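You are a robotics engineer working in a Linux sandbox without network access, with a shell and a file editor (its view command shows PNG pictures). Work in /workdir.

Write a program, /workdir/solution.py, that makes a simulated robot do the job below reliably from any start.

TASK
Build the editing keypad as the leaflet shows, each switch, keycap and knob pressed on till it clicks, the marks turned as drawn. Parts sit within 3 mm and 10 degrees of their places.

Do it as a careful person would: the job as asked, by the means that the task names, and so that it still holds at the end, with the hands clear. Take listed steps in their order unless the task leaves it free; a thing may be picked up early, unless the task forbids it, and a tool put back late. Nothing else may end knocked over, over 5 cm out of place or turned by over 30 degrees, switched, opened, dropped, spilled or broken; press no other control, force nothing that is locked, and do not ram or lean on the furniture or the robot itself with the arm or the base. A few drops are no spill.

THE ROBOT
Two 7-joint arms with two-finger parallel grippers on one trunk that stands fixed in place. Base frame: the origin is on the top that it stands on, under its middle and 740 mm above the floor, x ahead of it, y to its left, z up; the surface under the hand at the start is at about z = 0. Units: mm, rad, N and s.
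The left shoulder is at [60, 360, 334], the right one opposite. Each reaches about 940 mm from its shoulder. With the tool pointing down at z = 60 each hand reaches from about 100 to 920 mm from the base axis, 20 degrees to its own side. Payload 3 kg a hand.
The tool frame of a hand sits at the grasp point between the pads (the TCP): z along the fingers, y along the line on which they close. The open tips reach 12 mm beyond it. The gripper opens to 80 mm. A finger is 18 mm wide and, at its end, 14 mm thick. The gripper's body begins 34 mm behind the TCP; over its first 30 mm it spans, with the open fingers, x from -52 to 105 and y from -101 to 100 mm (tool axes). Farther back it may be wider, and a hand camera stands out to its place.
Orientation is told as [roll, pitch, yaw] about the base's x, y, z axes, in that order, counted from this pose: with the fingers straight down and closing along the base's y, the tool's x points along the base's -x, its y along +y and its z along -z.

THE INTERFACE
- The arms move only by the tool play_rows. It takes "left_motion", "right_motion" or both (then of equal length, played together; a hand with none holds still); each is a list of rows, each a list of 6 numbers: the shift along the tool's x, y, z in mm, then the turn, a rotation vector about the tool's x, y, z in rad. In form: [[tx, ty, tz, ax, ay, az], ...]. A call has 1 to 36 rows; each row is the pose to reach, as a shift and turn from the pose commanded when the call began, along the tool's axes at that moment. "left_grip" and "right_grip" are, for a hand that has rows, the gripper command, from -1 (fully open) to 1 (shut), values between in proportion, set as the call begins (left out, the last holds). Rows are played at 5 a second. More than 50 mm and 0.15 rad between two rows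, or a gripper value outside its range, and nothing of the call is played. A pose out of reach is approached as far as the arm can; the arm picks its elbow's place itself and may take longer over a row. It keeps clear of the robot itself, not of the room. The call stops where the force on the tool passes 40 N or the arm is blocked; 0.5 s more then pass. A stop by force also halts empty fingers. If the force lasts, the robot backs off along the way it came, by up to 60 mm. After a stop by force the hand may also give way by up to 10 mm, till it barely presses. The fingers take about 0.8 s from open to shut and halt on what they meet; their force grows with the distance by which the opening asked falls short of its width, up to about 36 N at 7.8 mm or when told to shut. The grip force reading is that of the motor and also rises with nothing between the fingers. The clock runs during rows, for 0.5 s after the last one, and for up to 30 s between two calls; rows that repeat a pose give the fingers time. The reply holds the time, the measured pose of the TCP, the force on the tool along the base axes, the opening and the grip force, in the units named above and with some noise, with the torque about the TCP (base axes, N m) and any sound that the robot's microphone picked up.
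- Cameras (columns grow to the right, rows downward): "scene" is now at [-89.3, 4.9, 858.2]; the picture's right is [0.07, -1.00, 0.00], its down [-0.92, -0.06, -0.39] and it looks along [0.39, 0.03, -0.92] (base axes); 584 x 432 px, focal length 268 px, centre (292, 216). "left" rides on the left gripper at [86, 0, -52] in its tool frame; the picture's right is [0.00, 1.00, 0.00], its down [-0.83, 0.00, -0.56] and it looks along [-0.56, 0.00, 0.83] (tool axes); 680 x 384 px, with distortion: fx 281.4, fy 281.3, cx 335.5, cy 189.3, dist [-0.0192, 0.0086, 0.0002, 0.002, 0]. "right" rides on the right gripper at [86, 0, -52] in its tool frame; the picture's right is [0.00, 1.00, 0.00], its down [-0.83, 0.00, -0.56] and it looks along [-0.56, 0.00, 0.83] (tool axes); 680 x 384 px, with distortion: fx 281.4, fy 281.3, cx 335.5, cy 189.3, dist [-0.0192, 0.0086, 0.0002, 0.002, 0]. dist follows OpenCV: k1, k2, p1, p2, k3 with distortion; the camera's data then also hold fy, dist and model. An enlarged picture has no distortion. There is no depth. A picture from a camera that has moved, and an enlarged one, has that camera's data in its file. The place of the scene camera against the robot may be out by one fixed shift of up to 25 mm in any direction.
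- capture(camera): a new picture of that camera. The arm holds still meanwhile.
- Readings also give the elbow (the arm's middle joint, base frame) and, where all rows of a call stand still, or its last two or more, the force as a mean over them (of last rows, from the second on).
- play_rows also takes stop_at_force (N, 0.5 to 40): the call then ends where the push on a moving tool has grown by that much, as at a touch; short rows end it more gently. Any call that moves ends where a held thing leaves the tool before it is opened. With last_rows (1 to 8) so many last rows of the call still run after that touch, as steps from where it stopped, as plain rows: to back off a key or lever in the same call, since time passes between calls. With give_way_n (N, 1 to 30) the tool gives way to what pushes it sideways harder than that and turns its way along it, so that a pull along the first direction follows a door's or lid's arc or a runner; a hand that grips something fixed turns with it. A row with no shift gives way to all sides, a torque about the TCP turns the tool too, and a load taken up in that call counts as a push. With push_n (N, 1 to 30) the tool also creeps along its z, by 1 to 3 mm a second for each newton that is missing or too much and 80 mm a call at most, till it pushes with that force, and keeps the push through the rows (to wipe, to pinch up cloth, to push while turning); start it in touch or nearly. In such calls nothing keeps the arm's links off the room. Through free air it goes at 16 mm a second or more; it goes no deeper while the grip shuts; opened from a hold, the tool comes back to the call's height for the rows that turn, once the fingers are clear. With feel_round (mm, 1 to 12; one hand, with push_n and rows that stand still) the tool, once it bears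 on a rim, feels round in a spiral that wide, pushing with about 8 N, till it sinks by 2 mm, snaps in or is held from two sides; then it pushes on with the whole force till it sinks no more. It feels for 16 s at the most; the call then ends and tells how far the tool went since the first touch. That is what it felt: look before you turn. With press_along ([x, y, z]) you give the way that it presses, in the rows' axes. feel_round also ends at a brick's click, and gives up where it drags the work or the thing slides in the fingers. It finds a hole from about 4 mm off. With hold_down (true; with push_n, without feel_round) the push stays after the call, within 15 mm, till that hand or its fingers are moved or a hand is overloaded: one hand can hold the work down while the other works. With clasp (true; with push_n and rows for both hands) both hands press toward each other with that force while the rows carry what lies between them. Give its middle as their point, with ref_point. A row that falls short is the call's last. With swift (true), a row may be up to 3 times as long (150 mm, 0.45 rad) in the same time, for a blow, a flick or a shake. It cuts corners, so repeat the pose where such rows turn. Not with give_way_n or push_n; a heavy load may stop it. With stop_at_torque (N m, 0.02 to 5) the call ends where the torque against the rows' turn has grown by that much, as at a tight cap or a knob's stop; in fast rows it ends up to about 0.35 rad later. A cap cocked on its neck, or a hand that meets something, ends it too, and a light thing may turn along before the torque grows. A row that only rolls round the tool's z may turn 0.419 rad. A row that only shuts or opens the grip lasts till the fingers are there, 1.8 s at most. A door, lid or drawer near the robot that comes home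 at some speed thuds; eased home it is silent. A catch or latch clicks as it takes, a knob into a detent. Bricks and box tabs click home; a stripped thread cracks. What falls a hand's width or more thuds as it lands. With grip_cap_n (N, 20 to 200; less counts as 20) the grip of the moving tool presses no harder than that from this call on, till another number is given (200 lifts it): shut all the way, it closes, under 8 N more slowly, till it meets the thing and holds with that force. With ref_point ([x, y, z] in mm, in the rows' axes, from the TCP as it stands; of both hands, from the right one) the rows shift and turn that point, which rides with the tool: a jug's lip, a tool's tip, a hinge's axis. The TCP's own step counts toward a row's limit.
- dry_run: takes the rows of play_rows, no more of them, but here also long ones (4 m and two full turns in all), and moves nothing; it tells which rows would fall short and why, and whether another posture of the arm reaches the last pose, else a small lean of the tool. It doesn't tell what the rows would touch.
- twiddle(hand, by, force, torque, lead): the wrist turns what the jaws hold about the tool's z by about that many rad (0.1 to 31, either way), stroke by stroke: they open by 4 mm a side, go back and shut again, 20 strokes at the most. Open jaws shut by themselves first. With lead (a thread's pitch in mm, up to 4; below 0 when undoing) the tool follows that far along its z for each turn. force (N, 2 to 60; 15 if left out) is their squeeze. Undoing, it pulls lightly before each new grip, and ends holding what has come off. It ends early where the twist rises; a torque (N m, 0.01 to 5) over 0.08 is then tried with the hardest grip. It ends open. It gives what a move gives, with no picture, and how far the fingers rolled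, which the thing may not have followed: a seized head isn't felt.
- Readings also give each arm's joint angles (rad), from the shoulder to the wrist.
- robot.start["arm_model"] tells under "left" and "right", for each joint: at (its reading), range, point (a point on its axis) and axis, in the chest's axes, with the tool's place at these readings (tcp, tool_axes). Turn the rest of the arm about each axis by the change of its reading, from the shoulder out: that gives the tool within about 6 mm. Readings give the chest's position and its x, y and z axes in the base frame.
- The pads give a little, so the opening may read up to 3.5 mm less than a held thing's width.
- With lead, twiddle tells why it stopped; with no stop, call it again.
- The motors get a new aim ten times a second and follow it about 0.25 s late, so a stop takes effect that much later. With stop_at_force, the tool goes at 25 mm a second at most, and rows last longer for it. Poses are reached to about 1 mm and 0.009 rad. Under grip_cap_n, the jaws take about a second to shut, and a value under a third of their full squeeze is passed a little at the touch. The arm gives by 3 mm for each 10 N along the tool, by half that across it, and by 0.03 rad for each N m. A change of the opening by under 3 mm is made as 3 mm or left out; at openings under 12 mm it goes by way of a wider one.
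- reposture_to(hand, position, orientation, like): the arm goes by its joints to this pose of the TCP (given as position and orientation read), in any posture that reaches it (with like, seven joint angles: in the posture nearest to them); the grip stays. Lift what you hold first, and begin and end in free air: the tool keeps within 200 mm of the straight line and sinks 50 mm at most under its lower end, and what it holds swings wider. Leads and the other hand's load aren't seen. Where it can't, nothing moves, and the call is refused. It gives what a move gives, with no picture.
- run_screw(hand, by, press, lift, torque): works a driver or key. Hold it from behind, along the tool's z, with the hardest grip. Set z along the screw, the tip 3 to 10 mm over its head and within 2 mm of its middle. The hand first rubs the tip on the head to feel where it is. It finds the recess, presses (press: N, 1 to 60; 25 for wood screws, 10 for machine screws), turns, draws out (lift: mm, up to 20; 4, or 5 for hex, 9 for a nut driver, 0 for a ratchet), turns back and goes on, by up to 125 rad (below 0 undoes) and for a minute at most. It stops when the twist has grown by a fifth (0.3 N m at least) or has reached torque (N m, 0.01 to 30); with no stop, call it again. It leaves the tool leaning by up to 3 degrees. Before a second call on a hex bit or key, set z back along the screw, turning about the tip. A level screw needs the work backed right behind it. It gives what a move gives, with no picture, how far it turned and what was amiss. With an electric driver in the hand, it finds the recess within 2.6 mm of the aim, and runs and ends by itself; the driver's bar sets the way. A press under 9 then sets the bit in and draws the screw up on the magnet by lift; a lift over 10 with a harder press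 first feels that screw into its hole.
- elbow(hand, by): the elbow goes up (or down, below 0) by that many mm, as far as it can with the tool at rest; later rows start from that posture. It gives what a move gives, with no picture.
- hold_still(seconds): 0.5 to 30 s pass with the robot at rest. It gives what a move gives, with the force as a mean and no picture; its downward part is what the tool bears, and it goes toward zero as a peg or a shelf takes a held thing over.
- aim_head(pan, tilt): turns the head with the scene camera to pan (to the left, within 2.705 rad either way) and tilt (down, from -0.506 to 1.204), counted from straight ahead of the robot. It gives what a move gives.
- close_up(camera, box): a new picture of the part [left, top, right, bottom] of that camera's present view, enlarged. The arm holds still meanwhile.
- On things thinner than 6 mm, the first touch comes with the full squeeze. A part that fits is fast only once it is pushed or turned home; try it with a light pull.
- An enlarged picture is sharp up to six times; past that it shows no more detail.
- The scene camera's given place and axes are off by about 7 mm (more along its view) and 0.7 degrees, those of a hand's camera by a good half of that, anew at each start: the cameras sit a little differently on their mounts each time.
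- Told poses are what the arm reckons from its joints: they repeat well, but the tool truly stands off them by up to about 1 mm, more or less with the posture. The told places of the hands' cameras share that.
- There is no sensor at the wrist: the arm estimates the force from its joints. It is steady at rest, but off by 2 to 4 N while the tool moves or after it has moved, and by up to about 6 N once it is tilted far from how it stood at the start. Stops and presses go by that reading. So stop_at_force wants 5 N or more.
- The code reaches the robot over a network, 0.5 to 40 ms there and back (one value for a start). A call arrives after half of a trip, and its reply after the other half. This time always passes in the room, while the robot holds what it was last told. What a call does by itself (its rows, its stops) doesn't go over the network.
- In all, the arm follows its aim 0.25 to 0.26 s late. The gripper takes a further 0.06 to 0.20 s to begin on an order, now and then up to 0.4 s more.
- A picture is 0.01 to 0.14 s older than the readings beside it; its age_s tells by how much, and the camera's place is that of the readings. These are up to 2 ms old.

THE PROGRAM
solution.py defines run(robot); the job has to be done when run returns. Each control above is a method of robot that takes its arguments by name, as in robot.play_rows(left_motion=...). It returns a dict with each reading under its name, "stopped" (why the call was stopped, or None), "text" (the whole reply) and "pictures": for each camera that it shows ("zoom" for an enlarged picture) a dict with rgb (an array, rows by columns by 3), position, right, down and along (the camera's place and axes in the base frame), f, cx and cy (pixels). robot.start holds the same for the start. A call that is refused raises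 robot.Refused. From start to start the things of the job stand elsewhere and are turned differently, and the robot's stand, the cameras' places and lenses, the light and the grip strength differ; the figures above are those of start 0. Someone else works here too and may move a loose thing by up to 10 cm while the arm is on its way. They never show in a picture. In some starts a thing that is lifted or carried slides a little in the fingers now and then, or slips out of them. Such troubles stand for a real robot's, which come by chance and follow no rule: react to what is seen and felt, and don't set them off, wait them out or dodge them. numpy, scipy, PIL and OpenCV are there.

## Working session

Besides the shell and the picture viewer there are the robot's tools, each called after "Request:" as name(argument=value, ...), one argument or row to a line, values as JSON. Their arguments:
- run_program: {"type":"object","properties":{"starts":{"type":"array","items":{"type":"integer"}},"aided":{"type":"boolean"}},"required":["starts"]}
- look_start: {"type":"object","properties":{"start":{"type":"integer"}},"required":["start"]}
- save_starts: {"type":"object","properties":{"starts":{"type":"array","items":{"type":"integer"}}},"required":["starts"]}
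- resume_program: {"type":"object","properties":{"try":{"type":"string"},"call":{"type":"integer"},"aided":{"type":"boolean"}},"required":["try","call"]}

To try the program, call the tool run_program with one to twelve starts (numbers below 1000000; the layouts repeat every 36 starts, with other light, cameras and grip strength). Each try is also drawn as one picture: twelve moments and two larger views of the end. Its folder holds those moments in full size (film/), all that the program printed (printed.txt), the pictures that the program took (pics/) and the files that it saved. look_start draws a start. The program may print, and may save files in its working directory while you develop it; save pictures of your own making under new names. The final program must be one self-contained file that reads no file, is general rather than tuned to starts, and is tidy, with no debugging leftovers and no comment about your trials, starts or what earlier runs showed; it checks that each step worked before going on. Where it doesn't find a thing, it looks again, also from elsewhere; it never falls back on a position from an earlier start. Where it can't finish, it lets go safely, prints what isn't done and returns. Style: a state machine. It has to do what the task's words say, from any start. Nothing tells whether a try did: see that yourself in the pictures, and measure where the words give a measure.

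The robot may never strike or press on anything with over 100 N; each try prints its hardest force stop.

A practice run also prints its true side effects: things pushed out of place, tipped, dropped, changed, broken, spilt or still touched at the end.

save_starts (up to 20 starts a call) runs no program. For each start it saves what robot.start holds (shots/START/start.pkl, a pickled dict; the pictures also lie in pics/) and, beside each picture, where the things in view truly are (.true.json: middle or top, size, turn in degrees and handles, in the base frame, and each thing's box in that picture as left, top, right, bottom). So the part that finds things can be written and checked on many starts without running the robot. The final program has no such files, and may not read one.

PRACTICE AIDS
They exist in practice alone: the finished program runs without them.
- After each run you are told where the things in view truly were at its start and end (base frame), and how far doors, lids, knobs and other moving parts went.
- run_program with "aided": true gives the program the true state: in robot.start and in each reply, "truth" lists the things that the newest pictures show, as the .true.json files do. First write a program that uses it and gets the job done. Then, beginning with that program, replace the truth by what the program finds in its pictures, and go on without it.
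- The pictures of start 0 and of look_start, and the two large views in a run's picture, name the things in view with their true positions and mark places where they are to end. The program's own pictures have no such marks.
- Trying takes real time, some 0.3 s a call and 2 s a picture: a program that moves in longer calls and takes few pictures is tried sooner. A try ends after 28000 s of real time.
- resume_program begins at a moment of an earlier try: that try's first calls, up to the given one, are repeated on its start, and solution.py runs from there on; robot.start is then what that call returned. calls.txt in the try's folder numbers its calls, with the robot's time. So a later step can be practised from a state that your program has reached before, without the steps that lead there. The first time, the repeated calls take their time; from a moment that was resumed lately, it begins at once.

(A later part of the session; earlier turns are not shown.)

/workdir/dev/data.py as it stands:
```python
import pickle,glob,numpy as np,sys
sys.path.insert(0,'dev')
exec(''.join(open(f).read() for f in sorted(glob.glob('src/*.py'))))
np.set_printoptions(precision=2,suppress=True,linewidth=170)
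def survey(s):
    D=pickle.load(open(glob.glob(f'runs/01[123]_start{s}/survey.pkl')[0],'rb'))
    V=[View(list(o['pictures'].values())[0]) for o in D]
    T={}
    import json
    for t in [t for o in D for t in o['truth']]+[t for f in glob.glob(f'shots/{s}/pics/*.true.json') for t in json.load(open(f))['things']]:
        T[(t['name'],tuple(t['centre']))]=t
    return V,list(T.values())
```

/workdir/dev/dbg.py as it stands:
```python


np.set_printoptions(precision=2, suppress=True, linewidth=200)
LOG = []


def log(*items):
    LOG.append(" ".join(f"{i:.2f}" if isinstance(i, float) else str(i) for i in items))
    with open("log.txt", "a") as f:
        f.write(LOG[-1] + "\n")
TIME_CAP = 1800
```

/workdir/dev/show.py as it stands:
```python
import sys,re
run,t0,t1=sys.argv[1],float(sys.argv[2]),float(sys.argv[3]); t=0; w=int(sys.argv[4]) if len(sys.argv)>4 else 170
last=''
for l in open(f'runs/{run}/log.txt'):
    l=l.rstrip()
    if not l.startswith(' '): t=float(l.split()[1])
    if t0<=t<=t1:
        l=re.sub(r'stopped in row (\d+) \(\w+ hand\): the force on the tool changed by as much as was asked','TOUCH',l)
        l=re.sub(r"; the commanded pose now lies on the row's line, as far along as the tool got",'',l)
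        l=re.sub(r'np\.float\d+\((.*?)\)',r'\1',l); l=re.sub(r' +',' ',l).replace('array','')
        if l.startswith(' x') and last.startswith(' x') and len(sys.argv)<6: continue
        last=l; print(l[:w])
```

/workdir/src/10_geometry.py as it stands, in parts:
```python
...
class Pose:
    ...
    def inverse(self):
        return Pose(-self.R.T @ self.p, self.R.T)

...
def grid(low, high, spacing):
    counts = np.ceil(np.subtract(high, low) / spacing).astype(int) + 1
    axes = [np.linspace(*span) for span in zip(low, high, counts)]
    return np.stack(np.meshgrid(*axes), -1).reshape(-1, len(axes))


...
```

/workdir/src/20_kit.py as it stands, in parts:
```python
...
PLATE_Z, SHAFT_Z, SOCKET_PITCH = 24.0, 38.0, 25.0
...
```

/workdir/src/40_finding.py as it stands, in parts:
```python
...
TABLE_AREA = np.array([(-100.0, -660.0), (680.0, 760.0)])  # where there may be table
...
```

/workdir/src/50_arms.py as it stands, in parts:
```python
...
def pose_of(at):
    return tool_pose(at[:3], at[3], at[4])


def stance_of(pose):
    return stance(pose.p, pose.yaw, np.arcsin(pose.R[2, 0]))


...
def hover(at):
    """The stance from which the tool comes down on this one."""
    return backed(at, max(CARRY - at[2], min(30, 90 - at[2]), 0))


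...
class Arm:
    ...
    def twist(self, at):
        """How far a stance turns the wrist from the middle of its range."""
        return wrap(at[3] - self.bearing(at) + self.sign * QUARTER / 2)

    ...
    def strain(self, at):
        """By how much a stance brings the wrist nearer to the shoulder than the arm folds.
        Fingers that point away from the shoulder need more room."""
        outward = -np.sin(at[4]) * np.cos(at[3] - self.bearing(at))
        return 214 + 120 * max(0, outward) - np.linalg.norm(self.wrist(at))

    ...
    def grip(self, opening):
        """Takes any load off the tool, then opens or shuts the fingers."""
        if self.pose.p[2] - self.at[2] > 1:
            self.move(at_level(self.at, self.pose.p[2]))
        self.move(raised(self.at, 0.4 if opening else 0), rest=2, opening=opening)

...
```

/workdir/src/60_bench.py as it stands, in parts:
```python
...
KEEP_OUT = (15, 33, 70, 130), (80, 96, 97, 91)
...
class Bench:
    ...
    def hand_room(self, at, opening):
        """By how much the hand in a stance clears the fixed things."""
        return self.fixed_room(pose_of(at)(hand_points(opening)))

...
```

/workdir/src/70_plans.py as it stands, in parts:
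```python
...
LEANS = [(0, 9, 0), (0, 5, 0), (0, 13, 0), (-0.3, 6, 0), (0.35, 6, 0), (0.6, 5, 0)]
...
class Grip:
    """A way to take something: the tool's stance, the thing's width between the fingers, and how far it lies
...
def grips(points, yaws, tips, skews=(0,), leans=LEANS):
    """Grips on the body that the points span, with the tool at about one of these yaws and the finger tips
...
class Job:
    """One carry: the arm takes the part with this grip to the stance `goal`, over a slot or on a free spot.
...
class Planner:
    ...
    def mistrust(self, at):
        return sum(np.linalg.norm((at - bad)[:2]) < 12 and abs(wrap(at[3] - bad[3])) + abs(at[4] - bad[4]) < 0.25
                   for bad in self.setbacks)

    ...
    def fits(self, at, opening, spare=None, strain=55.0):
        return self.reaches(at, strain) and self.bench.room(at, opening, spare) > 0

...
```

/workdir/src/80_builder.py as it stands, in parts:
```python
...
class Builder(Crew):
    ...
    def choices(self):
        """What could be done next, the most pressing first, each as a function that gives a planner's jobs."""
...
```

```bash
cd /workdir && python dev/show.py 032_start120 1245 1640 170 | grep -v "^ case\|^ odd" | head -70; cat src/75_crew.py
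```

```text
take 1245.00
 creep [ 0.39 0.45 -0.3 ] [ 0.11 -0.11 -0.14]
 gripped 1.00 14.60
carry 1251.80
aim 1257.10
 held [ 0.29 0.3 -0.47] [0.07 0.02 0. ] 1.00 0.99 [ 0.82 0.3 16.33]
 creep [0.21 0.37 0.02] [ 0.11 -0.17 -0.22]
press 1260.20
 . right 1261.30 TOUCH None [163.7 137.8 40.7] [0.8 1. 1.8] 14.60
 touch -0.22 False 2.60
 circle -0.22 False [-0.1 -3.2 12.2] [0.27 0.63]
 circle -0.12 False [-0.9 -1.3 10.1] [0.17 1.73]
 circle 3.88 False [ 1.7 -1.7 2.4] [ 0.27 -1.17]
push_home 1273.40
 . right 1278.90 TOUCH snap [163.5 137. 47. ] [0.5 0. 1.7] 0.00
 home -0.50 True [0.5 0. 1.7]
check 1280.70
 after [-0.08 0.19 0. ] -0.05 0.83
choose 1280.70
 x left [ 375.36 -199.96 15.81 3.13 0.85] 1 row 12, 13 (row 12: the arm would meet the robot's body; short by 21.0 mm and 1.082 rad; another posture of the arm reaches th
 stuck switch [184.82 405.45 7.85] 404
survey 1292.30
 parts [('red k', 255, -128), ('purpl', 184, -160), ('pink ', 35, -115), ('black', 204, -56), ('yello', 249, -7), ('orang', 4, 90), ('white', 395, -140), ('green', 270, -
choose 1322.90
search 1322.90
 suspects []
 suspects [(0.13, 216, 277, 8), (0.1, 56, 269, 8), (0.07, 264, 37, 8), (0.07, 252, 181, 8), (0.05, 228, 193, 34), (0.05, 236, 165, 34)]
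 x right [160.99 114.51 124.32 -0.19 0.15] 1 row 5, 6 (row 5: joint 7 at its end (1 is at the shoulder); short by 1.0 mm and 0.279 rad; another posture of the arm reaches
 suspects [(0.23, 137, 202, 34), (0.15, 125, 202, 8), (0.11, 225, 198, 34), (0.11, 225, 126, 34), (0.11, 113, 18, 8), (0.11, 229, 22, 34)]
 x right [137.99 177.51 119. -0.07 0.15] 3 row 7, 8, 9, 10, 11 (row 7: joint 2, 7 at its end (1 is at the shoulder); short by 1.0 mm and 1.518 rad; another posture of the
 examined [137.99 202.51 34. ] [116.99 181.51 49. ] [('switch', ([124.86, 179.91, 44.68]), 36.6, 168, 0.15)]
 parts [('red k', 255, -128), ('purpl', 184, -160), ('pink ', 35, -115), ('black', 204, -56), ('yello', 249, -7), ('orang', 4, 90), ('white', 395, -141), ('green', 270, -
 suspects [(0.15, 215, 286, 8), (0.15, 149, -400, 8), (0.15, 95, 18, 8), (0.15, 152, 414, 8), (0.14, 216, 286, 8), (0.13, 36, -33, 8)]
choose 1375.00
 x left [ 375.36 -199.94 15.81 3.13 0.85] 1 row 9, 10 (row 9: the arm would meet the robot's body; short by 18.0 mm and 0.908 rad; another posture of the arm reaches the 
 stuck switch [185.21 404.96 7.85] 401
survey 1375.00
 parts [('red k', 255, -128), ('purpl', 184, -160), ('pink ', 35, -115), ('black', 204, -56), ('yello', 249, -7), ('orang', 4, 90), ('white', 395, -140), ('green', 270, -
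choose 1408.30
search 1408.30
 suspects []
 suspects [(0.13, 216, 277, 8), (0.1, 56, 269, 8), (0.07, 264, 37, 8), (0.07, 252, 177, 8), (0.06, 236, 165, 34), (0.06, 232, 197, 34)]
 x right [160.85 114.38 124.13 -0.19 0.15] 1 row 5, 6 (row 5: joint 2, 7 at its end (1 is at the shoulder); short by 1.0 mm and 0.279 rad; another posture of the arm reac
 suspects [(0.26, 137, 202, 34), (0.17, 125, 198, 8), (0.12, 225, 198, 34), (0.12, 229, 22, 34), (0.11, 245, 18, 8), (0.1, 65, 22, 8)]
 x right [137.85 177.38 119. -0.07 0.15] 3 row 7, 8, 9, 10, 11 (row 7: joint 2, 7 at its end (1 is at the shoulder); short by 1.0 mm and 1.518 rad; another posture of the
 examined [137.85 202.38 34. ] [116.85 184.38 40. ] [('switch', ([125.69, 187.96, 31.47]), 23.4, 160, 0.16)]
 x right [125.85 173.38 93. 4.25 0.15] 3 row 8, 9, 10, 11, 12 (row 8: joint 7 at its end (1 is at the shoulder); short by 0.0 mm and 0.541 rad; another posture of the arm
 examined [125.85 198.38 8. ] [146.85 219.38 11. ] [('switch', ([152.4 , 210.67, 10.34]), 2.7, 137, 0.24)]
 parts [('red k', 255, -128), ('purpl', 184, -160), ('pink ', 35, -115), ('black', 204, -56), ('yello', 249, -7), ('orang', 4, 90), ('white', 395, -141), ('green', 270, -
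 suspects [(0.15, 95, 18, 8), (0.15, 215, 286, 8), (0.15, 149, -400, 8), (0.14, 152, 414, 8), (0.14, 216, 286, 8), (0.13, 36, -33, 8)]
choose 1483.30
 x left [ 375.36 -199.94 15.81 3.13 0.85] 1 row 9, 10 (row 9: the arm would meet the robot's body; short by 18.0 mm and 0.908 rad; another posture of the arm reaches the 
 stuck switch [185.46 404.97 7.85] 405
survey 1483.30
 parts [('red k', 255, -128), ('purpl', 184, -160), ('pink ', 35, -115), ('black', 204, -56), ('yello', 249, -7), ('orang', 4, 90), ('white', 395, -140), ('green', 270, -
choose 1521.80
search 1521.80
 suspects []
 suspects [(0.13, 216, 277, 8), (0.1, 56, 269, 8), (0.07, 264, 37, 8), (0.07, 252, 181, 8), (0.06, 232, 197, 34), (0.05, 236, 165, 34)]
 x right [161.07 114.24 124.07 -0.19 0.15] 1 row 5, 6 (row 5: joint 7 at its end (1 is at the shoulder); short by 0.0 mm and 0.279 rad; another posture of the arm reaches
 suspects [(0.25, 140, 198, 34), (0.2, 129, 202, 8), (0.12, 227, 198, 34), (0.11, 231, 22, 34), (0.11, 223, 126, 34), (0.11, 66, 22, 8)]
 x right [140.83 173.24 119. -0.07 0.15] 3 row 8, 9, 10, 11, 12 (row 8: joint 7 at its end (1 is at the shoulder); short by 0.0 mm and 1.431 rad; another posture of the a
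 examined [140.83 198.24 34. ] [140.83 204.24 28. ] [('switch', ([145.27, 210.39, 16.29]), 8.2, 102, 0.27)]
 x right [330. 0. 200. 0. 0.] 1 row 6, 7, 8 (row 6: joint 2, 7 at its end (1 is at the shoulder); short by 8.0 mm and 1.344 rad; another posture of the arm reaches the la
 x right [129.02 177.24 93. 4.25 0.15] 3 row 9, 10, 11 (row 9: the arm would meet the robot's body; short by 105.0 mm and 0.0 rad; another posture of the arm reaches the 
 x right [ 79.02 152.24 93. -0.05 -0.2 ] 1 row 4, 5 (row 4: the arm would meet the robot's body; short by 3.0 mm and 0.105 rad; another posture of the arm reaches the las
 examined [129.02 202.24 8. ] [150.02 217.24 17. ] [('switch', ([158.17, 209.79, 17.11]), 9.6, 115, 0.41)]
 x right [330. 0. 200. 0. 0.] 1 row 6, 7, 8 (row 6: joint 2, 7 at its end (1 is at the shoulder); short by 9.0 mm and 1.326 rad; another posture of the arm reaches the la
 parts [('red k', 255, -128), ('purpl', 184, -160), ('pink ', 35, -115), ('black', 204, -56), ('yello', 250, -7), ('orang', 4, 90), ('white', 395, -141), ('green', 270, -
 suspects [(0.15, 216, 286, 8), (0.15, 149, -400, 8), (0.15, 96, 18, 8), (0.15, 152, 414, 8), (0.14, 216, 286, 8), (0.13, 36, -33, 8)]


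# ---------------------------------------------------------------- looking round

HAND_LEEWAY = np.array([4, 4, 7, 0.01, 0.01, 0.01, 10, 10, 1.0, 0.002, 0.002, 0.05])
SCENE_LEEWAY = np.array([20, 20, 20, 0.012, 0.012, 0.012, 0.01, 0.01, 0.01, 1e-5, 1e-5, 1e-5])
HIDDEN_ZONE = np.array([220.0, 400.0, 0.0])  # the left shoulder stands between this and the scene camera


class Crew:
    """The two arms, of which one works while the other is parked, and the looks that they take at the bench."""

    def __init__(self, robot):
        self.robot = robot
        self.arms = [Arm(robot, "left"), Arm(robot, "right")]
        self.bench = Bench([arm.shoulder for arm in self.arms])
        self.planners = {arm: Planner(arm, self.bench) for arm in self.arms}
        self.arm, self.scene_fix = None, np.zeros(6)

    @property
    def planner(self):
        return self.planners[self.arm]

    def arms_for(self, point):
        """The working arm first, and alone while it holds something; else the one at the handier distance."""
        arms = [self.arm] if self.arm and self.arm.holding else self.arms
        return sorted(arms, key=lambda arm: (arm is not self.arm, abs(np.linalg.norm(arm.shoulder - point[:2]) - 430)))

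    def go(self, goal, **options):
        """Brings the working arm over a stance; tells whether it got there."""
        way = self.planner.way(goal)
        return bool(way) and self.arm.move(*way, rest=1, **options)

    def go_ready(self):
        """Brings the working arm to the middle of the table, with its elbow up."""
        arm = self.arm
        arm.rise()
        if not (self.go(arm.ready) or self.go(arm.porch(arm.bearing(arm.at), arm.at[3], arm.ready[2]))):
            arm.move(at_level(arm.at, arm.ready[2]))
        arm.reposture(arm.ready)

    def use(self, arm):
        """Parks the working arm and brings in this one, or none; tells whether there is one fit for work."""
        if self.arm and (arm is not self.arm or arm.slouches):
            self.go_ready()
        if arm is not self.arm:
            if self.arm:
                self.arm.reposture(self.arm.park)
            self.arm = arm
            if arm:
                arm.reposture(arm.ready)
        return bool(arm) and (arm.calibrated or self.calibrate_hand() or self.calibrate_hand())

    def scene(self, box=None):
        if box is None:
            return View(self.robot.capture(camera="scene")["pictures"]["scene"], self.scene_fix)
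        return View(self.robot.close_up(camera="scene", box=box)["pictures"]["zoom"], self.scene_fix)

    def views_of(self, point, height, margin, count):
        """Up to `count` pictures of `margin` mm round a point, from different sides and this high over it."""
        for arm in self.arms_for(point):
            for at in self.planners[arm].viewpoints(point, point[2] + height):
                if count and self.use(arm) and self.go(at, opening=None if arm.holding else 80):
                    count -= 1
                    yield arm.look([point], margin)

    def measure_case(self, view, height=1.0, tilt=0.002):
        """Finds the case in a picture, where it was or else, if it shows whole, anywhere near.
        Returns the pose at which it shows."""
        shape, case = case_shape(self.bench.slots), self.bench.case
        found = fit_case(view, shape, [case], height, tilt)
        if not found:
            guesses = [guess for guess in guess_case(view, case.p, (110, 110)) if shows_sockets(view, guess)]
            found = fit_case(view, shape, guesses, height, tilt)
        if found:
            log("    case", found.p, float(np.degrees(found.yaw)), found.p - case.p)  #DBG
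            self.bench.case = Pose.flat(*found.p, found.yaw)
        return found

    def look_at_case(self):
        return any(self.measure_case(view) for view in self.views_of(self.bench.case.p, 170, 300, 4))

    def calibrate_hand(self):
        """Looks at the case from several stances to learn how the working hand's camera sits.
        What the first pass over the pictures has learnt helps the second to find the case in all of them."""
        arm, bench, views = self.arm, self.bench, []
        for z, yaw, pitch in ((160, 0, 0), (100, 1.5, 0), (90, 0, 0.5), (110, 0, -0.35), (150, -1.5, 0), (90, -2.9, 0)):
            yaw = arm.bearing(bench.case.p) + arm.sign * yaw
            offsets = np.vstack([(0, 0), disc(45, 8), disc(90, 8)])
            stances = [stance((*bench.case.p[:2] + offset, z), yaw, pitch) for offset in offsets]
            if any(self.go(at) for at in self.planner.easiest(stances)[:3]):
                views.append(arm.look())
        case = bench.case
        for scatter in (60, 6):
            sightings = [(view, self.measure_case(view, 5.0, 0.01)) for view in views]
            sightings = [(view, seen) for view, seen in sightings if seen]
            if len(sightings) > 2:
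                case = min((seen for _, seen in sightings), key=lambda one: sum(apart(one, seen) for _, seen in sightings))
                sightings = [(view, seen) for view, seen in sightings if apart(case, seen) < scatter]
            level = Pose.flat(*case.p[:2], 0, case.yaw)
            fixed = len(sightings) > 2 and calibrate(sightings, case_shape(bench.slots), level, HAND_LEEWAY)
            arm.fix, case = fixed or (arm.fix, level)
            log("    fix", arm.side, len(sightings), arm.fix[:3], np.degrees(arm.fix[3:]), case.p, float(np.degrees(case.yaw)), float(np.degrees(case.tilt)), bool(fixed))  #DBG
            bench.case, arm.calibrated = Pose.flat(*case.p, case.yaw), bool(fixed)
            for view in views:
                view.camera = view.told.nudged(arm.fix)
        return arm.calibrated

    def scan_table(self):
        """Goes over the table piece by piece with the scene camera, taking in the standing parts.
        Returns the places where others may lie."""
        self.use(None)
        bench, whole, size = self.bench, self.scene(), np.array([104, 77])
        self.measure_case(self.scene(zoom_box(whole, bench.case(at_height(CASE_RIM, PLATE_Z)), 60)))
        corners = whole.project(at_height(rectangle(-30, 600, -460, 600), 0))
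        low, high = np.maximum(corners.min(0), 0), np.minimum(corners.max(0), whole.size)
        views = [self.scene([int(value) for value in (*corner, *corner + size)])
                 for corner in grid(low, high - size, size - 12)]
        for view in views:
            bench.note(view, *footprint(view))
        log("    parts", [(part.kind.name[:5], *map(int, part.pose.p[:2])) for part in bench.parts], [kind.name for kind in bench.missing()])  #DBG
        return [suspect for view in views for suspect in bench.suspects(view, *footprint(view), 4.0)]

    def scan_round(self, point, height, half, count):
        """Like scan_table, round one point and with the hands' cameras."""
        suspects = []
        for view in self.views_of(point, height, half, count):
            self.bench.note(view, point, (half, half))
            if not self.bench.missing():
                return []
            suspects += self.bench.suspects(view, point, (half, half))
        return suspects

    def scans(self, lost_at, sure):
        """The suspects of one scan after another, the most promising scans first."""
        self.look_at_case()
        yield [(1.0, lost_at)] * sure
        yield self.scan_round(lost_at, 135, 140, 1)
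        yield self.scan_round(self.bench.case((0, 0, PLATE_Z)), 100, 120, 3)
        yield self.scan_table()
        spots = at_height(grid((40, -380), (480, 520), 150), 0)
        for spot in [HIDDEN_ZONE] + sorted(spots, key=lambda spot: np.linalg.norm(spot - lost_at)):
            yield self.scan_round(spot, 135, 120, 1)

    def examine(self, point, poorest):
        """Looks closely at a suspect place and takes in what lies there; tells whether that was a missing part."""
        bench, lack, views, odd = self.bench, len(self.bench.missing()), [], []
        near = point + grid((-21, -21, -15), (21, 21, 21), 3)
        for view in self.views_of(point, 85, 38, 3):
            bench.note(view, point, (25, 25))
            if len(bench.missing()) < lack:
                return True
            odd.append(bench.oddness(view, point, 50, 1.5).at(near))
            log("      odd", odd[-1].max())  #DBG
            view.screens += bench.solids()
            views.append(view)
        if len(views) < 2:
            return False
        centre = near[np.sum(odd, 0).argmax()]
        middles = bench.vacant(centre + grid((-9, -9, -9), (9, 9, 9), 1))
        kinds = {kind.group: kind for kind in bench.missing()}.values() if len(middles) else ()
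        parts = [find_fallen(views, centre, middles, kind) for kind in kinds]
        log("      examined", point, centre, [(part.kind.name, part.middle, round(part.bottom, 1), round(np.degrees(np.arccos(part.pose.R[2, 2]))), round(part.score, 2)) for part in parts])  #DBG
        parts = [part for part in parts if part.score > poorest and bench.supports(part)]
        if parts:
            bench.add([max(parts, key=lambda part: part.score)])
        return bool(parts)

    def hunt(self, lost_at, sure, faintest, poorest):
        """Looks for the missing parts till one turns up; tells whether one did. It starts at `lost_at`,
        and with a close look if it is `sure` of that place."""
        lack, examined = len(self.bench.missing()), []
        for suspects in self.scans(lost_at, sure):
            if len(self.bench.missing()) < lack:
                return True
            suspects = sorted(suspects, key=lambda suspect: -suspect[0])
            log("    suspects", [(round(s, 2), *map(int, p)) for s, p in suspects[:6]])  #DBG
            for strength, point in suspects[:5]:
                if strength > faintest and all(np.linalg.norm(point - other) > 18 for other in examined):
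                    examined.append(point)
                    if self.examine(point, poorest):
                        return True
        return False
```

View /workdir/runs/032_start120/film.png

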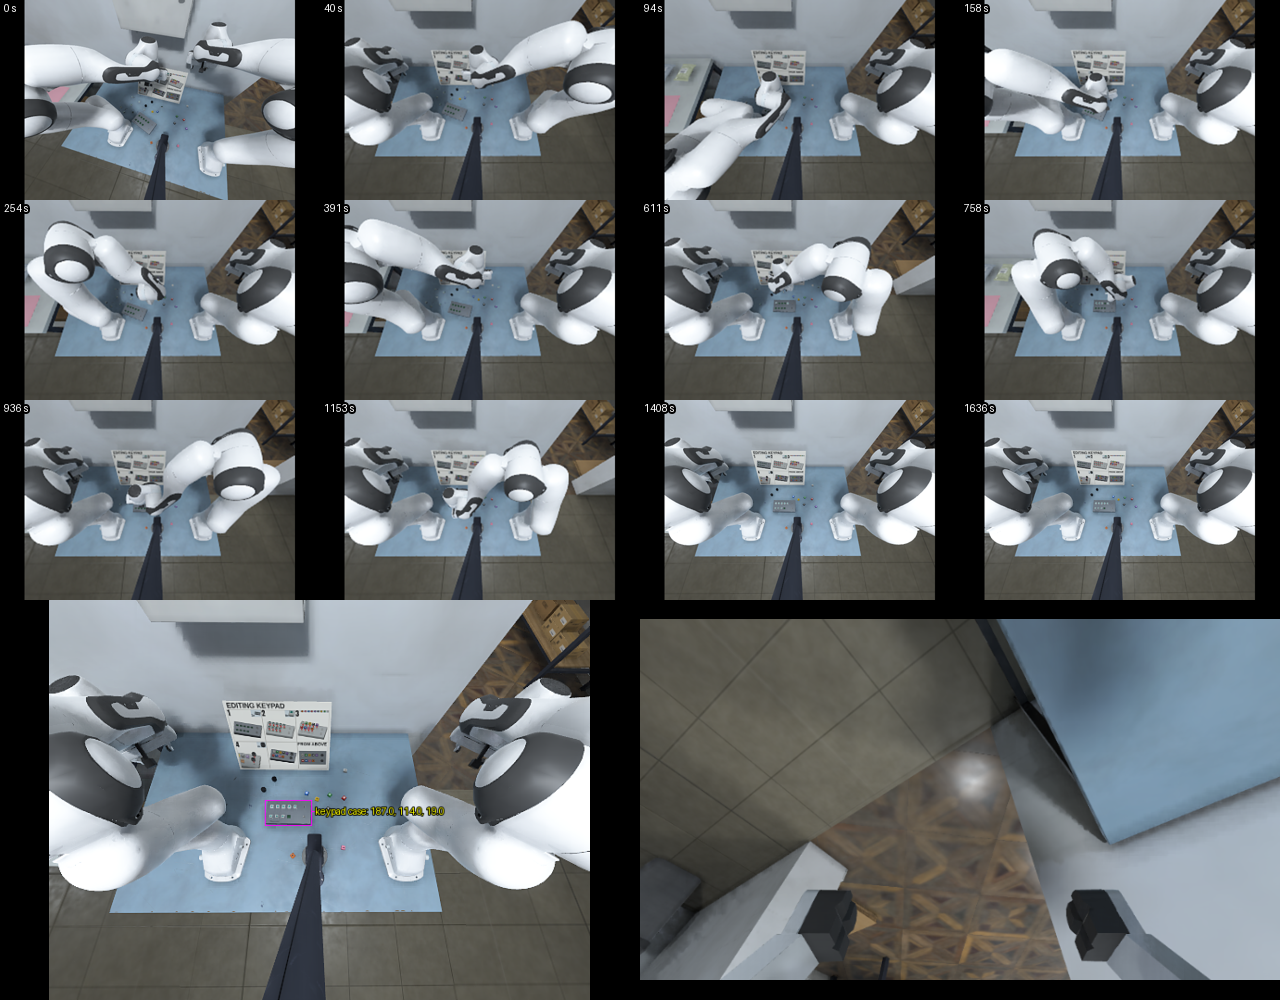

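```bash
cd /workdir && cat dev/offline.py; grep -n "parts \[" runs/032_start120/log.txt | tail -1 | cut -c1-600; cat src/50_arms.py
```

```text
exec(open('/workdir/dev/runs.py').read())
class Fake:
    Refused=Exception
    def __init__(s,n): s.start=pickle.load(open(f'shots/{n}/start.pkl','rb'))
def world(s):
    V,T=survey(s); b=Builder(Fake(s)); B=b.bench
    B.leaflet,B.leaflet_margin=find_leaflet(V[0]),9.0
    for t in T:
        c=t['centre']; n=t['name']
        if 'leaflet' in n: continue
        k=SWITCH if 'switch' in n else KNOB if 'knob' in n else next((k for k in KEYCAPS if k.name in n),None)
        if k: B.parts.append(Part(k,Pose.flat(c[0],c[1],0,np.radians(t['yaw'])),1))
        else: tc=t
    g=[Pose.flat(*tc['centre'][:2],0,np.radians(tc['yaw'])+k*QUARTER) for k in range(4)]
    B.case=g[0]
    return b,tc
1281:    parts [('red k', 255, -128), ('purpl', 184, -160), ('pink ', 35, -115), ('black', 204, -56), ('yello', 250, -7), ('orang', 4, 90), ('white', 395, -141), ('green', 270, -64), ('blue ', 278, 39), ('knob', 348, 190), ('knob', 295, 235)] ['switch']


# ---------------------------------------------------------------- arms

TIPS = 12.5   # how far the finger tips reach beyond the tool's origin
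CARRY = 68.0  # the height of the tool at which a held part clears everything on the case
SHOULDER_Z, WRIST_BACK, WRIST_ASIDE = 334.0, 207.0, 88.0  # the wrist's middle lies behind the tool and off its axis

# The gripper as blocks (lowest and highest corner, tool axes): body, the box on its back, camera, wrist.
HAND_BLOCKS = np.array([[(-22, -102, -110), (22, 102, -34)], [(-52, -18, -77), (-28, 18, -40)],
                        [(70, -16, -80), (94, 16, -43)], [(94, -16, -80), (107, 16, -54)],
                        [(-60, -60, -250), (60, 60, -110)]], float)
FINGER_BLOCKS = np.array([[(-9, 0, -9), (9, 14.5, TIPS)], [(-10.5, 4, -34), (10.5, 25.5, -6)]], float)
HAND_POINTS = np.vstack([grid(*block, spacing) for block, spacing in zip(HAND_BLOCKS, (15, 12, 14, 14, 60))]
                        + [at_height(disc(90), -112)])
FINGER_POINTS = np.vstack([grid(*block, spacing) for block, spacing in zip(FINGER_BLOCKS, (5, 11))])
PALM, *FINGER = [prism(rectangle(low[0], high[0], low[1], high[1]), low[2], high[2])
                 for low, high in (HAND_BLOCKS[0], *FINGER_BLOCKS)]


def hand_points(opening):
    finger = FINGER_POINTS + (0, opening / 2, 0)
    return np.vstack([HAND_POINTS, finger, finger * (1, -1, 1)])


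def stance(position, yaw, pitch=0.0):
    """A pose of the tool as (x, y, z, yaw, pitch)."""
    return np.r_[position, yaw, pitch]


def pose_of(at):
    return tool_pose(at[:3], at[3], at[4])


def stance_of(pose):
    return stance(pose.p, pose.yaw, np.arcsin(pose.R[2, 0]))


def at_level(at, z):
    return np.r_[at[:2], z, at[3:]]


def raised(at, by):
    return at_level(at, at[2] + by)


def backed(at, rise):
    """The stance in which the hand is this much higher, drawn back along its fingers."""
    return at + np.r_[rise * np.tan(at[4]) * np.array([np.cos(at[3]), np.sin(at[3])]), rise, 0, 0]


def hover(at):
    """The stance from which the tool comes down on this one."""
    return backed(at, max(CARRY - at[2], min(30, 90 - at[2]), 0))


def sweep(at, opening, shutting):
    """Points of the hand in a stance and on its way down to it; if it is `shutting`, also between its fingers."""
    between = grid((-9, -opening / 2, -9), (9, opening / 2, TIPS), 6)
    points = pose_of(at)(np.vstack([hand_points(opening)] + [between] * shutting))
    rises = (0, 9, 18, 32) if at[4] and at[2] < 50 else (0,)
    return np.vstack([points + (backed(at, rise) - at)[:3] for rise in rises])


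def zoom_box(view, points, margin):
    """The part of a camera's view that holds these points with `margin` mm round them."""
    pixels = view.project(points)
    pad = margin * view.scale(np.mean(points, 0))
    low, high = pixels.min(0) - pad, pixels.max(0) + pad
    half = view.size / 2 * np.clip(((high - low) / view.size).max(), 1 / 6, 1)
    middle = np.clip((low + high) / 2, half, view.size - half)
    return [int(round(value)) for value in np.r_[middle - half, middle + half]]


class Arm:
    """One arm with its gripper and camera."""

    def __init__(self, robot, side):
        self.robot, self.side, self.sign = robot, side, 1 if side == "left" else -1
        self.shoulder = np.array(robot.start["arm_model"][side]["point"][0][:2])
        self.clicked, self.shut = False, False
        self.read(robot.start)
        self.aim = self.pose
        self.lens = View(robot.start["pictures"][side])
        self.mount = self.pose.inverse() @ self.lens.told
        self.fix, self.calibrated = np.zeros(6), False
        self.ready = stance((330, 0, 200), 0)
        self.park = stance((330, 560 * self.sign, 240), 0.6 * self.sign)

    def read(self, reply):
        axes = Rotation.from_euler("xyz", reply[self.side + "_orientation"]).as_matrix() @ TOOL_DOWN
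        self.pose = Pose(reply[self.side + "_position"], axes)
        self.width, self.joints = reply[self.side + "_width"], reply[self.side + "_joint angles"]
        self.force = np.array(reply[self.side + "_contact_force"])  #DBG
        self.stopped = reply["stopped"]
        self.clicked = self.clicked or "snap" in str(reply.get("heard"))
        self.time = reply["time"]  #DBG
        if self.stopped or reply.get("heard"): log("   .", self.side, self.time, self.stopped, reply.get("heard"), self.pose.p, self.force, self.width)  #DBG

    @property
    def at(self):
        return stance_of(self.aim)

    @property
    def holding(self):
        return self.shut and self.width > 4

    @property
    def slouches(self):
        """Whether the elbow has drifted so far aside that joints may meet their limits."""
        return max(abs(self.joints[2]), abs(self.joints[4])) > 0.6

    def bearing(self, at):
        return np.arctan2(*(at[:2] - self.shoulder)[::-1])

    def twist(self, at):
        """How far a stance turns the wrist from the middle of its range."""
        return wrap(at[3] - self.bearing(at) + self.sign * QUARTER / 2)

    def wrist(self, at):
        """Where a stance puts the middle of the wrist, counted from the shoulder."""
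        tool = pose_of(at).moved(-np.r_[self.shoulder, SHOULDER_Z])
        inward = tool.inverse().p[:2]
        return tool((*WRIST_ASIDE * inward / np.linalg.norm(inward), -WRIST_BACK))

    def strain(self, at):
        """By how much a stance brings the wrist nearer to the shoulder than the arm folds.
        Fingers that point away from the shoulder need more room."""
        outward = -np.sin(at[4]) * np.cos(at[3] - self.bearing(at))
        return 214 + 120 * max(0, outward) - np.linalg.norm(self.wrist(at))

    def porch(self, bearing, yaw, z):
        """A stance at this bearing from the shoulder in which the arm is free to swing round."""
        return stance((*self.shoulder + 330 * np.array([np.cos(bearing), np.sin(bearing)]), z), yaw)

    def swung(self, at, bearing):
        """The same stance, swung round the shoulder to this bearing."""
        swing = bearing - self.bearing(at)
        return np.r_[self.shoulder + turn(swing * UP)[:2, :2] @ (at[:2] - self.shoulder), at[2], at[3] + swing, at[4]]

    def wound(self, at):
        """The same stance with its yaw counted within the range of the wrist."""
        return np.r_[at[:3], self.bearing(at) - self.sign * QUARTER / 2 + self.twist(at), at[4]]

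    def trace(self, path, step, swing, start=None):
        """Stances along the path from where the arm is, no more than `step` mm and `swing` rad apart."""
        here, trace = self.wound(self.at if start is None else start), []
        for there in map(self.wound, path):
            if np.linalg.norm(there[:2] - here[:2]) < 30 and abs(wrap(there[3] - here[3])) < 0.3:
                there[3] = here[3] + wrap(there[3] - here[3])
            count = max(1, int(np.ceil(max(np.linalg.norm((there - here)[:3]) / step,
                                           np.linalg.norm((there - here)[3:]) / swing))))
            trace += list(np.linspace(here, there, count + 1)[1:])
            here = there
        return trace

    def rows(self, trace):
        return {self.side + "_motion": [self.aim.step_to(pose_of(at)).tolist() for at in trace]}

    def trouble(self, path):
        """What keeps the arm from following the path, or None."""
        try:
            return self.robot.dry_run(**self.rows(self.trace(path, 150, 0.7))).get(self.side + " hand would fall short")
        except self.robot.Refused as refusal:
            return str(refusal)

    def move(self, *path, rest=0, opening=None, step=45.0, **options):
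        """Follows the path and stays at its end for `rest` rows; tells whether the tool got there."""
        trace = self.trace(path, step, 0.135)
        trace += trace[-1:] * rest
        if opening is not None:
            options[self.side + "_grip"], self.shut = 1 - opening / 40, opening == 0
        for first in range(0, len(trace), 36):
            piece = trace[first:first + 36]
            reply = self.robot.play_rows(**self.rows(piece), **options)
            self.read(reply)
            self.aim = pose_of(piece[-1])
            miss = 0 if "stop_at_force" in options else apart(self.aim, self.pose)
            if not self.stopped and miss > 5: log("   ASTRAY", self.aim.step_to(self.pose), np.array(self.joints), {k: v for k, v in reply.items() if not k.startswith(("left_", "right_", "chest", "head", "text", "pictures", "time"))})  #DBG
            if self.stopped or miss > 3.5 or "commanded pose" in reply["text"]:
                self.aim = self.pose
            if self.stopped or miss > 8:
                return False
        return True

    def creep(self, goal, heights, tolerance, point=np.zeros(3)):
        """Comes down on a stance by way of these heights over it, trimming its aim at each so that
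        `point` (tool axes) gets to where it should. The last step is repeated if it ends too far off."""
        trim = np.zeros(5)
        for height in (*heights, *heights[-1:] * 3):
            wanted = backed(goal, height)
            if not self.move(wanted + trim, step=4, stop_at_force=8):
                return False
            miss = self.pose(point) - pose_of(wanted)(point)
            trim[:4] -= 0.5 * np.r_[miss, wrap(self.pose.yaw - wanted[3])]
            if height == heights[-1] and np.all(np.abs(miss) < tolerance):
                break
        log("    creep", self.pose(point) - pose_of(wanted)(point), np.degrees(pose_of(wanted).step_to(self.pose)[3:]))  #DBG
        return True

    def touch_down(self, z, force=6):
        """Sinks slowly toward this height until the tool meets something with this force."""
        self.move(at_level(self.at, z), step=1.3, stop_at_force=force)

    def circle(self, z, radius):
        """Sinks toward this height and draws a small circle, so that a part that bears on a rim finds its way in."""
        centre = at_level(self.at, z)
        ring = [centre + np.r_[offset, 0, 0, 0] for offset in disc(radius, 8) if radius]
        self.move(centre, *ring, *ring[:1], centre, step=1.0, stop_at_force=28)

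    def grip(self, opening):
        """Takes any load off the tool, then opens or shuts the fingers."""
        if self.pose.p[2] - self.at[2] > 1:
            self.move(at_level(self.at, self.pose.p[2]))
        self.move(raised(self.at, 0.4 if opening else 0), rest=2, opening=opening)

    def rise(self, z=CARRY):
        """Draws back along the fingers to this height, unless the tool is there already."""
        return self.at[2] > z - 1 or self.move(backed(self.at, z - self.at[2]), step=20, rest=1)

    def reposture(self, at):
        """Goes to a stance in free air with the elbow up; tells whether that was possible."""
        at = self.wound(at)
        reach, rise = np.linalg.norm(at[:2] - self.shoulder) - WRIST_ASIDE, at[2] + WRIST_BACK - SHOULDER_Z
        span = min(np.hypot(reach, rise), 715)
        lift = np.arctan2(reach, rise) - np.arccos(np.clip((span ** 2 - 47600) / (653 * span), -1, 1)) - 0.255
        bend = np.pi + 0.467 - np.arccos(np.clip((260900 - span ** 2) / 256600, -1, 1))
        like = [-self.sign * self.bearing(at), lift, 0, min(bend, 3), 0, np.pi - lift - bend,
                self.sign * (at[3] - self.bearing(at))]
        try:
            self.read(self.robot.reposture_to(hand=self.side, position=at[:3].tolist(), like=list(map(float, like)),
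                                              orientation=[0.0, float(at[4]), float(wrap(at[3]))]))
        except self.robot.Refused:
            log("   reposture refused")  #DBG
            return False
        self.aim = self.pose
        return not self.stopped

    def look(self, points=None, margin=0.0):
        """A picture from the hand's camera, enlarged round `points` if they are given."""
        if points is None:
            picture = self.robot.capture(camera=self.side)["pictures"][self.side]
        else:
            self.lens.camera = (self.pose @ self.mount).nudged(self.fix)
            box = zoom_box(self.lens, np.array(points), margin)
            picture = self.robot.close_up(camera=self.side, box=box)["pictures"]["zoom"]
        view = View(picture, self.fix)
        view.tool = view.told @ self.mount.inverse()
        fingers = [view.tool @ Pose.flat(0, 0, 0, yaw) @ Pose((0, self.width / 2, 0)) for yaw in (0, np.pi)]
        view.screens = [(PALM, view.tool)] + [(solid, finger) for solid in FINGER for finger in fingers]
        return view
```

```bash
cd /workdir && python dev/show.py 032_start120 280 480 230 | grep -v "^ case\|^ odd\|creep\|agreed" | head -50;  python dev/show.py 032_start120 1020 1175 200 | grep " x \|JOB" | cut -c1-200 | awk 'NR<14 || /JOB/'
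```

```text
set_down 281.50
 set down [ 379.99 -197.81 8.26] [('switch', ([ 379.96, -195.63, -0. ]))]
choose 288.80
 x left [112. 128.55 41.5 -1.93 0. ] 1 row 3, 4 (row 3: joint 4 at its end (1 is at the shoulder); short by 69.0 mm and 0.052 rad; another posture of the arm reaches the last pose)
 JOB left case [133.99 124.51 41.5 0. 0. ] -> None [163.81 73.32 41.5 -0.45 0. ] 3
slide 288.80
 gripped 0.50 5.70
 . left 308.40 TOUCH None [163.8 75.2 42.6] [ 1.4 0.1 -0.1] 5.70
choose 318.30
 fix left 5 [-1.15 1.21 -4.37] [ 0.05 -0.56 0.01] [158.51 147.33 -0.36] -103.11 0.01 True
 fix left 5 [-1.15 1.21 -4.37] [ 0.05 -0.56 0.01] [158.51 147.33 -0.36] -103.11 0.01 True
 JOB left case [142.28 82.06 41.5 -1.8 0. ] -> None [186.95 51.83 41.41 -1.8 0. ] 1
slide 333.00
 ASTRAY [ -0.64 -2.15 -78.5 0. -0. -0.01] [ 1.99 -0.57 -0.95 3.01 -0.8 0.65 0.01] {'stopped': None, "left joints allow a turn about the tool's z of": [1.396, -2.094]}
 gripped 106.10 0.00
choose 356.00
 fix left 5 [-0.73 1.53 -4.35] [ 0.16 -0.67 0.13] [158.67 147.32 -0.41] -103.29 0.01 True
 fix left 5 [-0.73 1.53 -4.35] [ 0.16 -0.67 0.13] [158.67 147.32 -0.41] -103.30 0.01 True
 JOB left case [142.23 82.1 41.5 -1.8 0. ] -> None [187.27 51.66 41.51 -1.8 0. ] 1
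slide 370.30
 ASTRAY [ 0.48 -0.32 -79.3 0.01 0. 0. ] [ 2. -0.58 -0.97 3.01 -0.82 0.67 0.02] {'stopped': None, "left joints allow a turn about the tool's z of": [1.396, -2.094]}
 gripped 107.00 0.00
choose 393.80
 fix left 5 [-1. 1.47 -4.17] [ 0.16 -0.62 0.07] [158.63 147.24 -0.5 ] -103.23 0.01 True
 fix left 5 [-1. 1.47 -4.16] [ 0.16 -0.62 0.07] [158.63 147.24 -0.5 ] -103.23 0.01 True
 x left [163.69 76.97 41.5 0. 0. ] 1 row 5, 6, 7 (row 5: the arm would meet the robot's body; short by 1.0 mm and 1.658 rad; another posture of the arm reaches the last pose)
 JOB left case [163.69 76.97 41.5 2.09 0. ] -> None [208.8 46.94 41.62 2.09 0. ] 1
slide 408.10
 gripped 0.30 5.70
 x left [203.2 117.04 169.5 -1.04 0.15] 1 row 5, 6 (row 5: the arm would meet the robot's body; short by 7.0 mm and 1.937 rad; another posture of the arm reaches the last pose)
choose 424.90
 fix left 6 [-2.07 1.35 -5.52] [ 0.11 -0.41 0.03] [186.75 113.14 0.45] -90.45 0.02 True
 fix left 6 [-2.07 1.35 -5.52] [ 0.11 -0.41 0.02] [186.75 113.14 0.45] -90.45 0.02 True
 JOB left switch [324.89 88.18 15.8 3.36 0. ] -> switch 5 [207.52 84.73 40.25 -1.58 0. ] 1
approach 447.20
 seen [ 0.77 -0.44 0. ] 0.97
take 450.80
 gripped 0.10 14.60
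carry 455.50
aim 467.20
 held [ 1.39 -0.23 -0.57] [0.04 0.01 0.25] 1.00 1.00 [ 1.68 -0.23 15.33]
press 470.30
 . left 471.70 TOUCH None [207.6 83.9 39.2] [ 3.5 -0.1 1.8] 14.60
 touch 0.45 False 2.23
 circle 0.85 False [ 7. 2.4 12. ] [0.53 0.1 ]
 circle 1.25 False [5.3 3.4 9.5] [0.73 0.3 ]
 circle 3.35 False [ 2.3 -2.3 -0.1] [ 1.03 -1.3 ]
 x left [ 375.36 -199.97 15.81 3.13 0.85] 1 row 12, 13 (row 12: the arm would meet the robot's body; short by 21.0 mm and 1.082 rad; another posture of the arm reaches the last pose)
 JOB left switch [209.77 329.81 16.08 3.31 -0.5 ] -> None [ 380.04 -194. 16.08 -1.58 -0.5 ] 3
 JOB right switch [ 380.36 -192.15 15.8 0.01 0. ] -> switch 7 [163.25 159.66 40.11 1.56 0. ] 1
 x left [ 375.36 -199.97 15.81 3.14 0.85] 6 row 16, 17, 18, 19 (row 16: joint 7 at its end (1 is at the shoulder); short by 14.0 mm and 1.239 rad; another posture of the arm reaches the last pos
 JOB left switch [354.63 394.95 13.3 2.02 0. ] -> None [ 380. -200. 13.3 -1.58 0. ] 1
```

```bash
cd /workdir && python - <<'EOF'
import sys
sys.path.insert(0,'dev'); from ed import sub
sub('70_','''LEANS += itertools.product((-0.5, 0.85, 0.95), (5, 2.5), (0, 0.5, -0.5, 1, -1))''',
'''LEANS += itertools.product((-0.5, 0.85, 0.95), (8, 5, 2.5), (0,))
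LEANS += itertools.product((-0.5, 0.85, 0.95), (10, 7), (0.5, -0.5, 1, -1))''')
sub('70_','''0.01 * (lap - 9) ** 2 + 0.5 * abs(side)''','''0.01 * (lap - 9) ** 2 + 0.7 * abs(side)''')
sub('70_','''                    found.append((abs(self.arm.twist(at)) + 0.7 * rank + 2 * askew, at))
''','''                    found.append((abs(self.arm.twist(at)) + 0.7 * rank + 2 * askew, at))
            if len(found) > 7:
                break
''')
sub('70_','''                if job.way and job.slot:
                    self.setbacks.append(job.goal)''','''                if job.way:
                    self.setbacks.append(job.goal)''')
sub('70_','''        ways, refusals = {}, collections.Counter()
        for job in itertools.islice(jobs, 400):
            at, goal = job.grip.at.tobytes(), job.goal.tobytes()
            if refusals[goal] < 2 and len(ways) < 60:
''','''        ways = {}
        for job in itertools.islice(jobs, 400):
            at = job.grip.at.tobytes()
            if self.mistrust(job.goal) < 2 and len(ways) < 60:
''')
sub('70_','''                refusals[goal] += bool(job.way)
''','')
sub('70_','''        for grip in choices:
            grip.opening = grip.gape = grip.gape + 5
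            goal = stance_of(target @ case.inverse() @ pose_of(grip.at))
            if self.fits(grip.at, grip.gape) and self.reaches(goal) and self.bench.hand_room(goal, grip.gape) > 0:
                yield Job(None, grip, goal)''','''        for grip in sorted(choices, key=self.trouble_with):
            grip.opening = grip.gape = grip.gape + 5
            goal = stance_of(target @ case.inverse() @ pose_of(grip.at))
            if self.fits(grip.at, grip.gape) and self.reaches(goal) and self.bench.hand_room(goal, grip.gape) > 0:
                yield Job(None, grip, goal, cost=self.trouble_with(grip))''')
sub('70_','''        for end in ends:
            choices += grips(end, np.arange(12) * np.pi / 6, [PLATE_Z + 5], leans=leans)
''','''        for end in ends:
            choices += grips(end, np.arange(12) * np.pi / 6, [PLATE_Z + 5], leans=leans, awkward=1.5)
''')
sub('70_','''def grips(points, yaws, tips, skews=(0,), leans=LEANS):''','''def grips(points, yaws, tips, skews=(0,), leans=LEANS, awkward=0.0):''')
sub('70_','''            found.append(Grip(at, width, aside, awkwardness))
    return sorted(found, key=lambda grip: grip.awkwardness)''','''            found.append(Grip(at, width, aside, awkward + awkwardness))
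    return found''')
sub('70_','''    at one of these heights; the upright and square ones first."""''','''    at one of these heights."""''')
sub('70_','''            strain = max(0, self.arm.strain(hover(grip.at)))
            choices.append((grip.awkwardness + 3 * tilt + 2 * self.mistrust(grip.at) + strain / 30, grip, pitch))''',
'''            choices.append((self.trouble_with(grip) + 3 * tilt, grip, pitch))''')
sub('70_','''    def reaches(self, at, strain=55.0):''','''    def trouble_with(self, grip):
        return grip.awkwardness + 2 * self.mistrust(grip.at) + max(0, self.arm.strain(hover(grip.at))) / 30

    def reaches(self, at, strain=55.0):''')
sub('60_','''        """A few places for a part with plenty of room round them, in easy reach of both arms, best first.
        `cases` are further poses of the case to keep away from."""
        spots = grid((180, -260), (420, 300), 10)
        gaps = [(np.linalg.norm(spots - post, axis=1) - 2 * radius - 120) / 4 for post, radius in self.posts]
''','''        """Places for a part; first those with plenty of room round them and in easy reach of both arms.
        `cases` are further poses of the case to keep away from."""
        spots = grid((180, -340), (440, 480), 10)
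        gaps = [(np.linalg.norm(spots - post, axis=1) - 2 * radius - 120) / 4 for post, radius in self.posts]
        gaps.append(8 - np.maximum(np.abs(spots[:, 1] - 20) - 280, 0) / 8)
''')
sub('60_','''        for spot in spots[np.argsort(-merit)]:
            if all(np.linalg.norm(spot - other) > 60 for other in chosen):
                chosen.append(spot)
            if len(chosen) == 4:
                return chosen
''','''        while len(chosen) < 24 and len(spots):
            chosen.append(spots[merit.argmax()])
            others = np.linalg.norm(spots - chosen[-1], axis=1) > 55
            spots, merit = spots[others], merit[others]
        return chosen
''')
sub('60_','''        self.leaflet_margin, self.right_edge = 45.0, TABLE_AREA[0, 1]
''','''        self.leaflet_margin, self.right_edge = 45.0, TABLE_AREA[0, 1]
        self.daring = 0.0  # how far into the barrels a hand may try to reach
''')
sub('60_','''np.interp(points[:, 2], *KEEP_OUT)''','''np.interp(points[:, 2], *KEEP_OUT) - self.daring''')
sub('80_','''        self.surveys, self.searches, self.bench.parts = self.surveys + 1, 0, []
''','''        self.bench.parts, self.bench.daring = [], 2.0 * self.surveys
        self.surveys, self.searches = self.surveys + 1, 0
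''')
sub('50_','''            miss = self.pose(point) - pose_of(wanted)(point)
''','''            miss = self.pose(point) - pose_of(wanted)(point)
            if np.linalg.norm(miss) > 8:
                self.aim = self.pose
                return False
''')
EOF
grep -n "part_grips\|grips(" src/*.py | cut -c1-170; cat dev/build.sh; sed -n 1,30p dev/runs.py
```

```text
src/70_plans.py:34:def grips(points, yaws, tips, skews=(0,), leans=LEANS, awkward=0.0):
src/70_plans.py:50:def part_grips(part, plain=False):
src/70_plans.py:59:        return grips(part.pose(kind.points), yaws, [kind.tips], leans=LEANS[:1])
src/70_plans.py:62:    return grips(points, yaws, tips[:3] if part.standing else tips, SKEWS if len(sides) < 3 else (0,))
src/70_plans.py:156:                 for grip in part_grips(part, plain=True) if self.fits(grip.at, grip.gape, part, 15)]
src/70_plans.py:186:        for grip in part_grips(part):
src/70_plans.py:200:        choices = grips(np.vstack(ends), (case.yaw, case.yaw + np.pi), [PLATE_Z + 5], leans=leans)
src/70_plans.py:202:            choices += grips(end, np.arange(12) * np.pi / 6, [PLATE_Z + 5], leans=leans, awkward=1.5)
src/80_builder.py:124:        ways = (sweep(grip.at, grip.gape, True) for grip in part_grips(part)
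#!/bin/bash
# dev build keeps the #DBG lines; "final" drops them
cd /workdir
if [ "$1" = final ]; then cat src/*.py | grep -v '#DBG' > solution.py
else cat src/*.py dev/dbg.py $1 > solution.py; fi
python -m pyflakes solution.py 2>/dev/null; python -c "import solution"
exec(open('/workdir/dev/data.py').read())
import json,re
def log(*a): pass
def pics(run,t0=0,t1=1e9):
    T=[float(l.split()[1]) for l in open(f'runs/{run}/calls.txt') if l[0].isdigit() and l.split()[3] in('capture','close_up')]
    F=sorted((int(f.split('/')[-1].split('_')[0]),f) for f in glob.glob(f'runs/{run}/pics/*.png'))
    F=[f for n,f in F if n]
    return [f for t,f in zip(T,F) if t0<=t<=t1]
def load(f,fix=np.zeros(6)):
    d=json.load(open(f[:-4]+'.json')); d['rgb']=cv2.imread(f)[...,::-1]
    return View(d,fix)
def fixes(run):
    F={}
    for l in open(f'runs/{run}/log.txt'):
        if l.split()[:1]==['fix']:
            n=[float(v) for v in re.findall(r'-?\d+\.?\d*',l)]; F[l.split()[1]]=np.r_[n[1:4],np.radians(n[4:7])]
    return F
def overlay(view,shape,pose,crop=None,k=1):
    im=cv2.resize(view.image[...,::-1].astype(np.uint8),None,fx=k,fy=k,interpolation=cv2.INTER_CUBIC)
    e=Edges(view,shape,pose)
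    for p,m in zip(view.project(pose(e.points)),e.marked):
        cv2.circle(im,tuple(np.round(((p+.5)*k-.5)*16).astype(int)),14,(0,255,0) if m else (0,0,255),-1,cv2.LINE_AA,4)
    if crop:
        c=(view.project(pose((0,0,6)))+.5)*k; h=crop*view.scale(pose.p)*k
        im=cv2.resize(cv2.getRectSubPix(im,(int(2*h),int(2*h)),tuple(map(float,c))),(400,400),interpolation=cv2.INTER_AREA)
    return im
def sheet(ims,cols,out='/tmp/m.png'):
    ims=[cv2.resize(i,ims[0].shape[1::-1]) for i in ims]
    ims=list(ims)+[np.zeros_like(ims[0])]*(-len(ims)%cols)
    cv2.imwrite(out,np.vstack([np.hstack(ims[i:i+cols]) for i in range(0,len(ims),cols)]))
```

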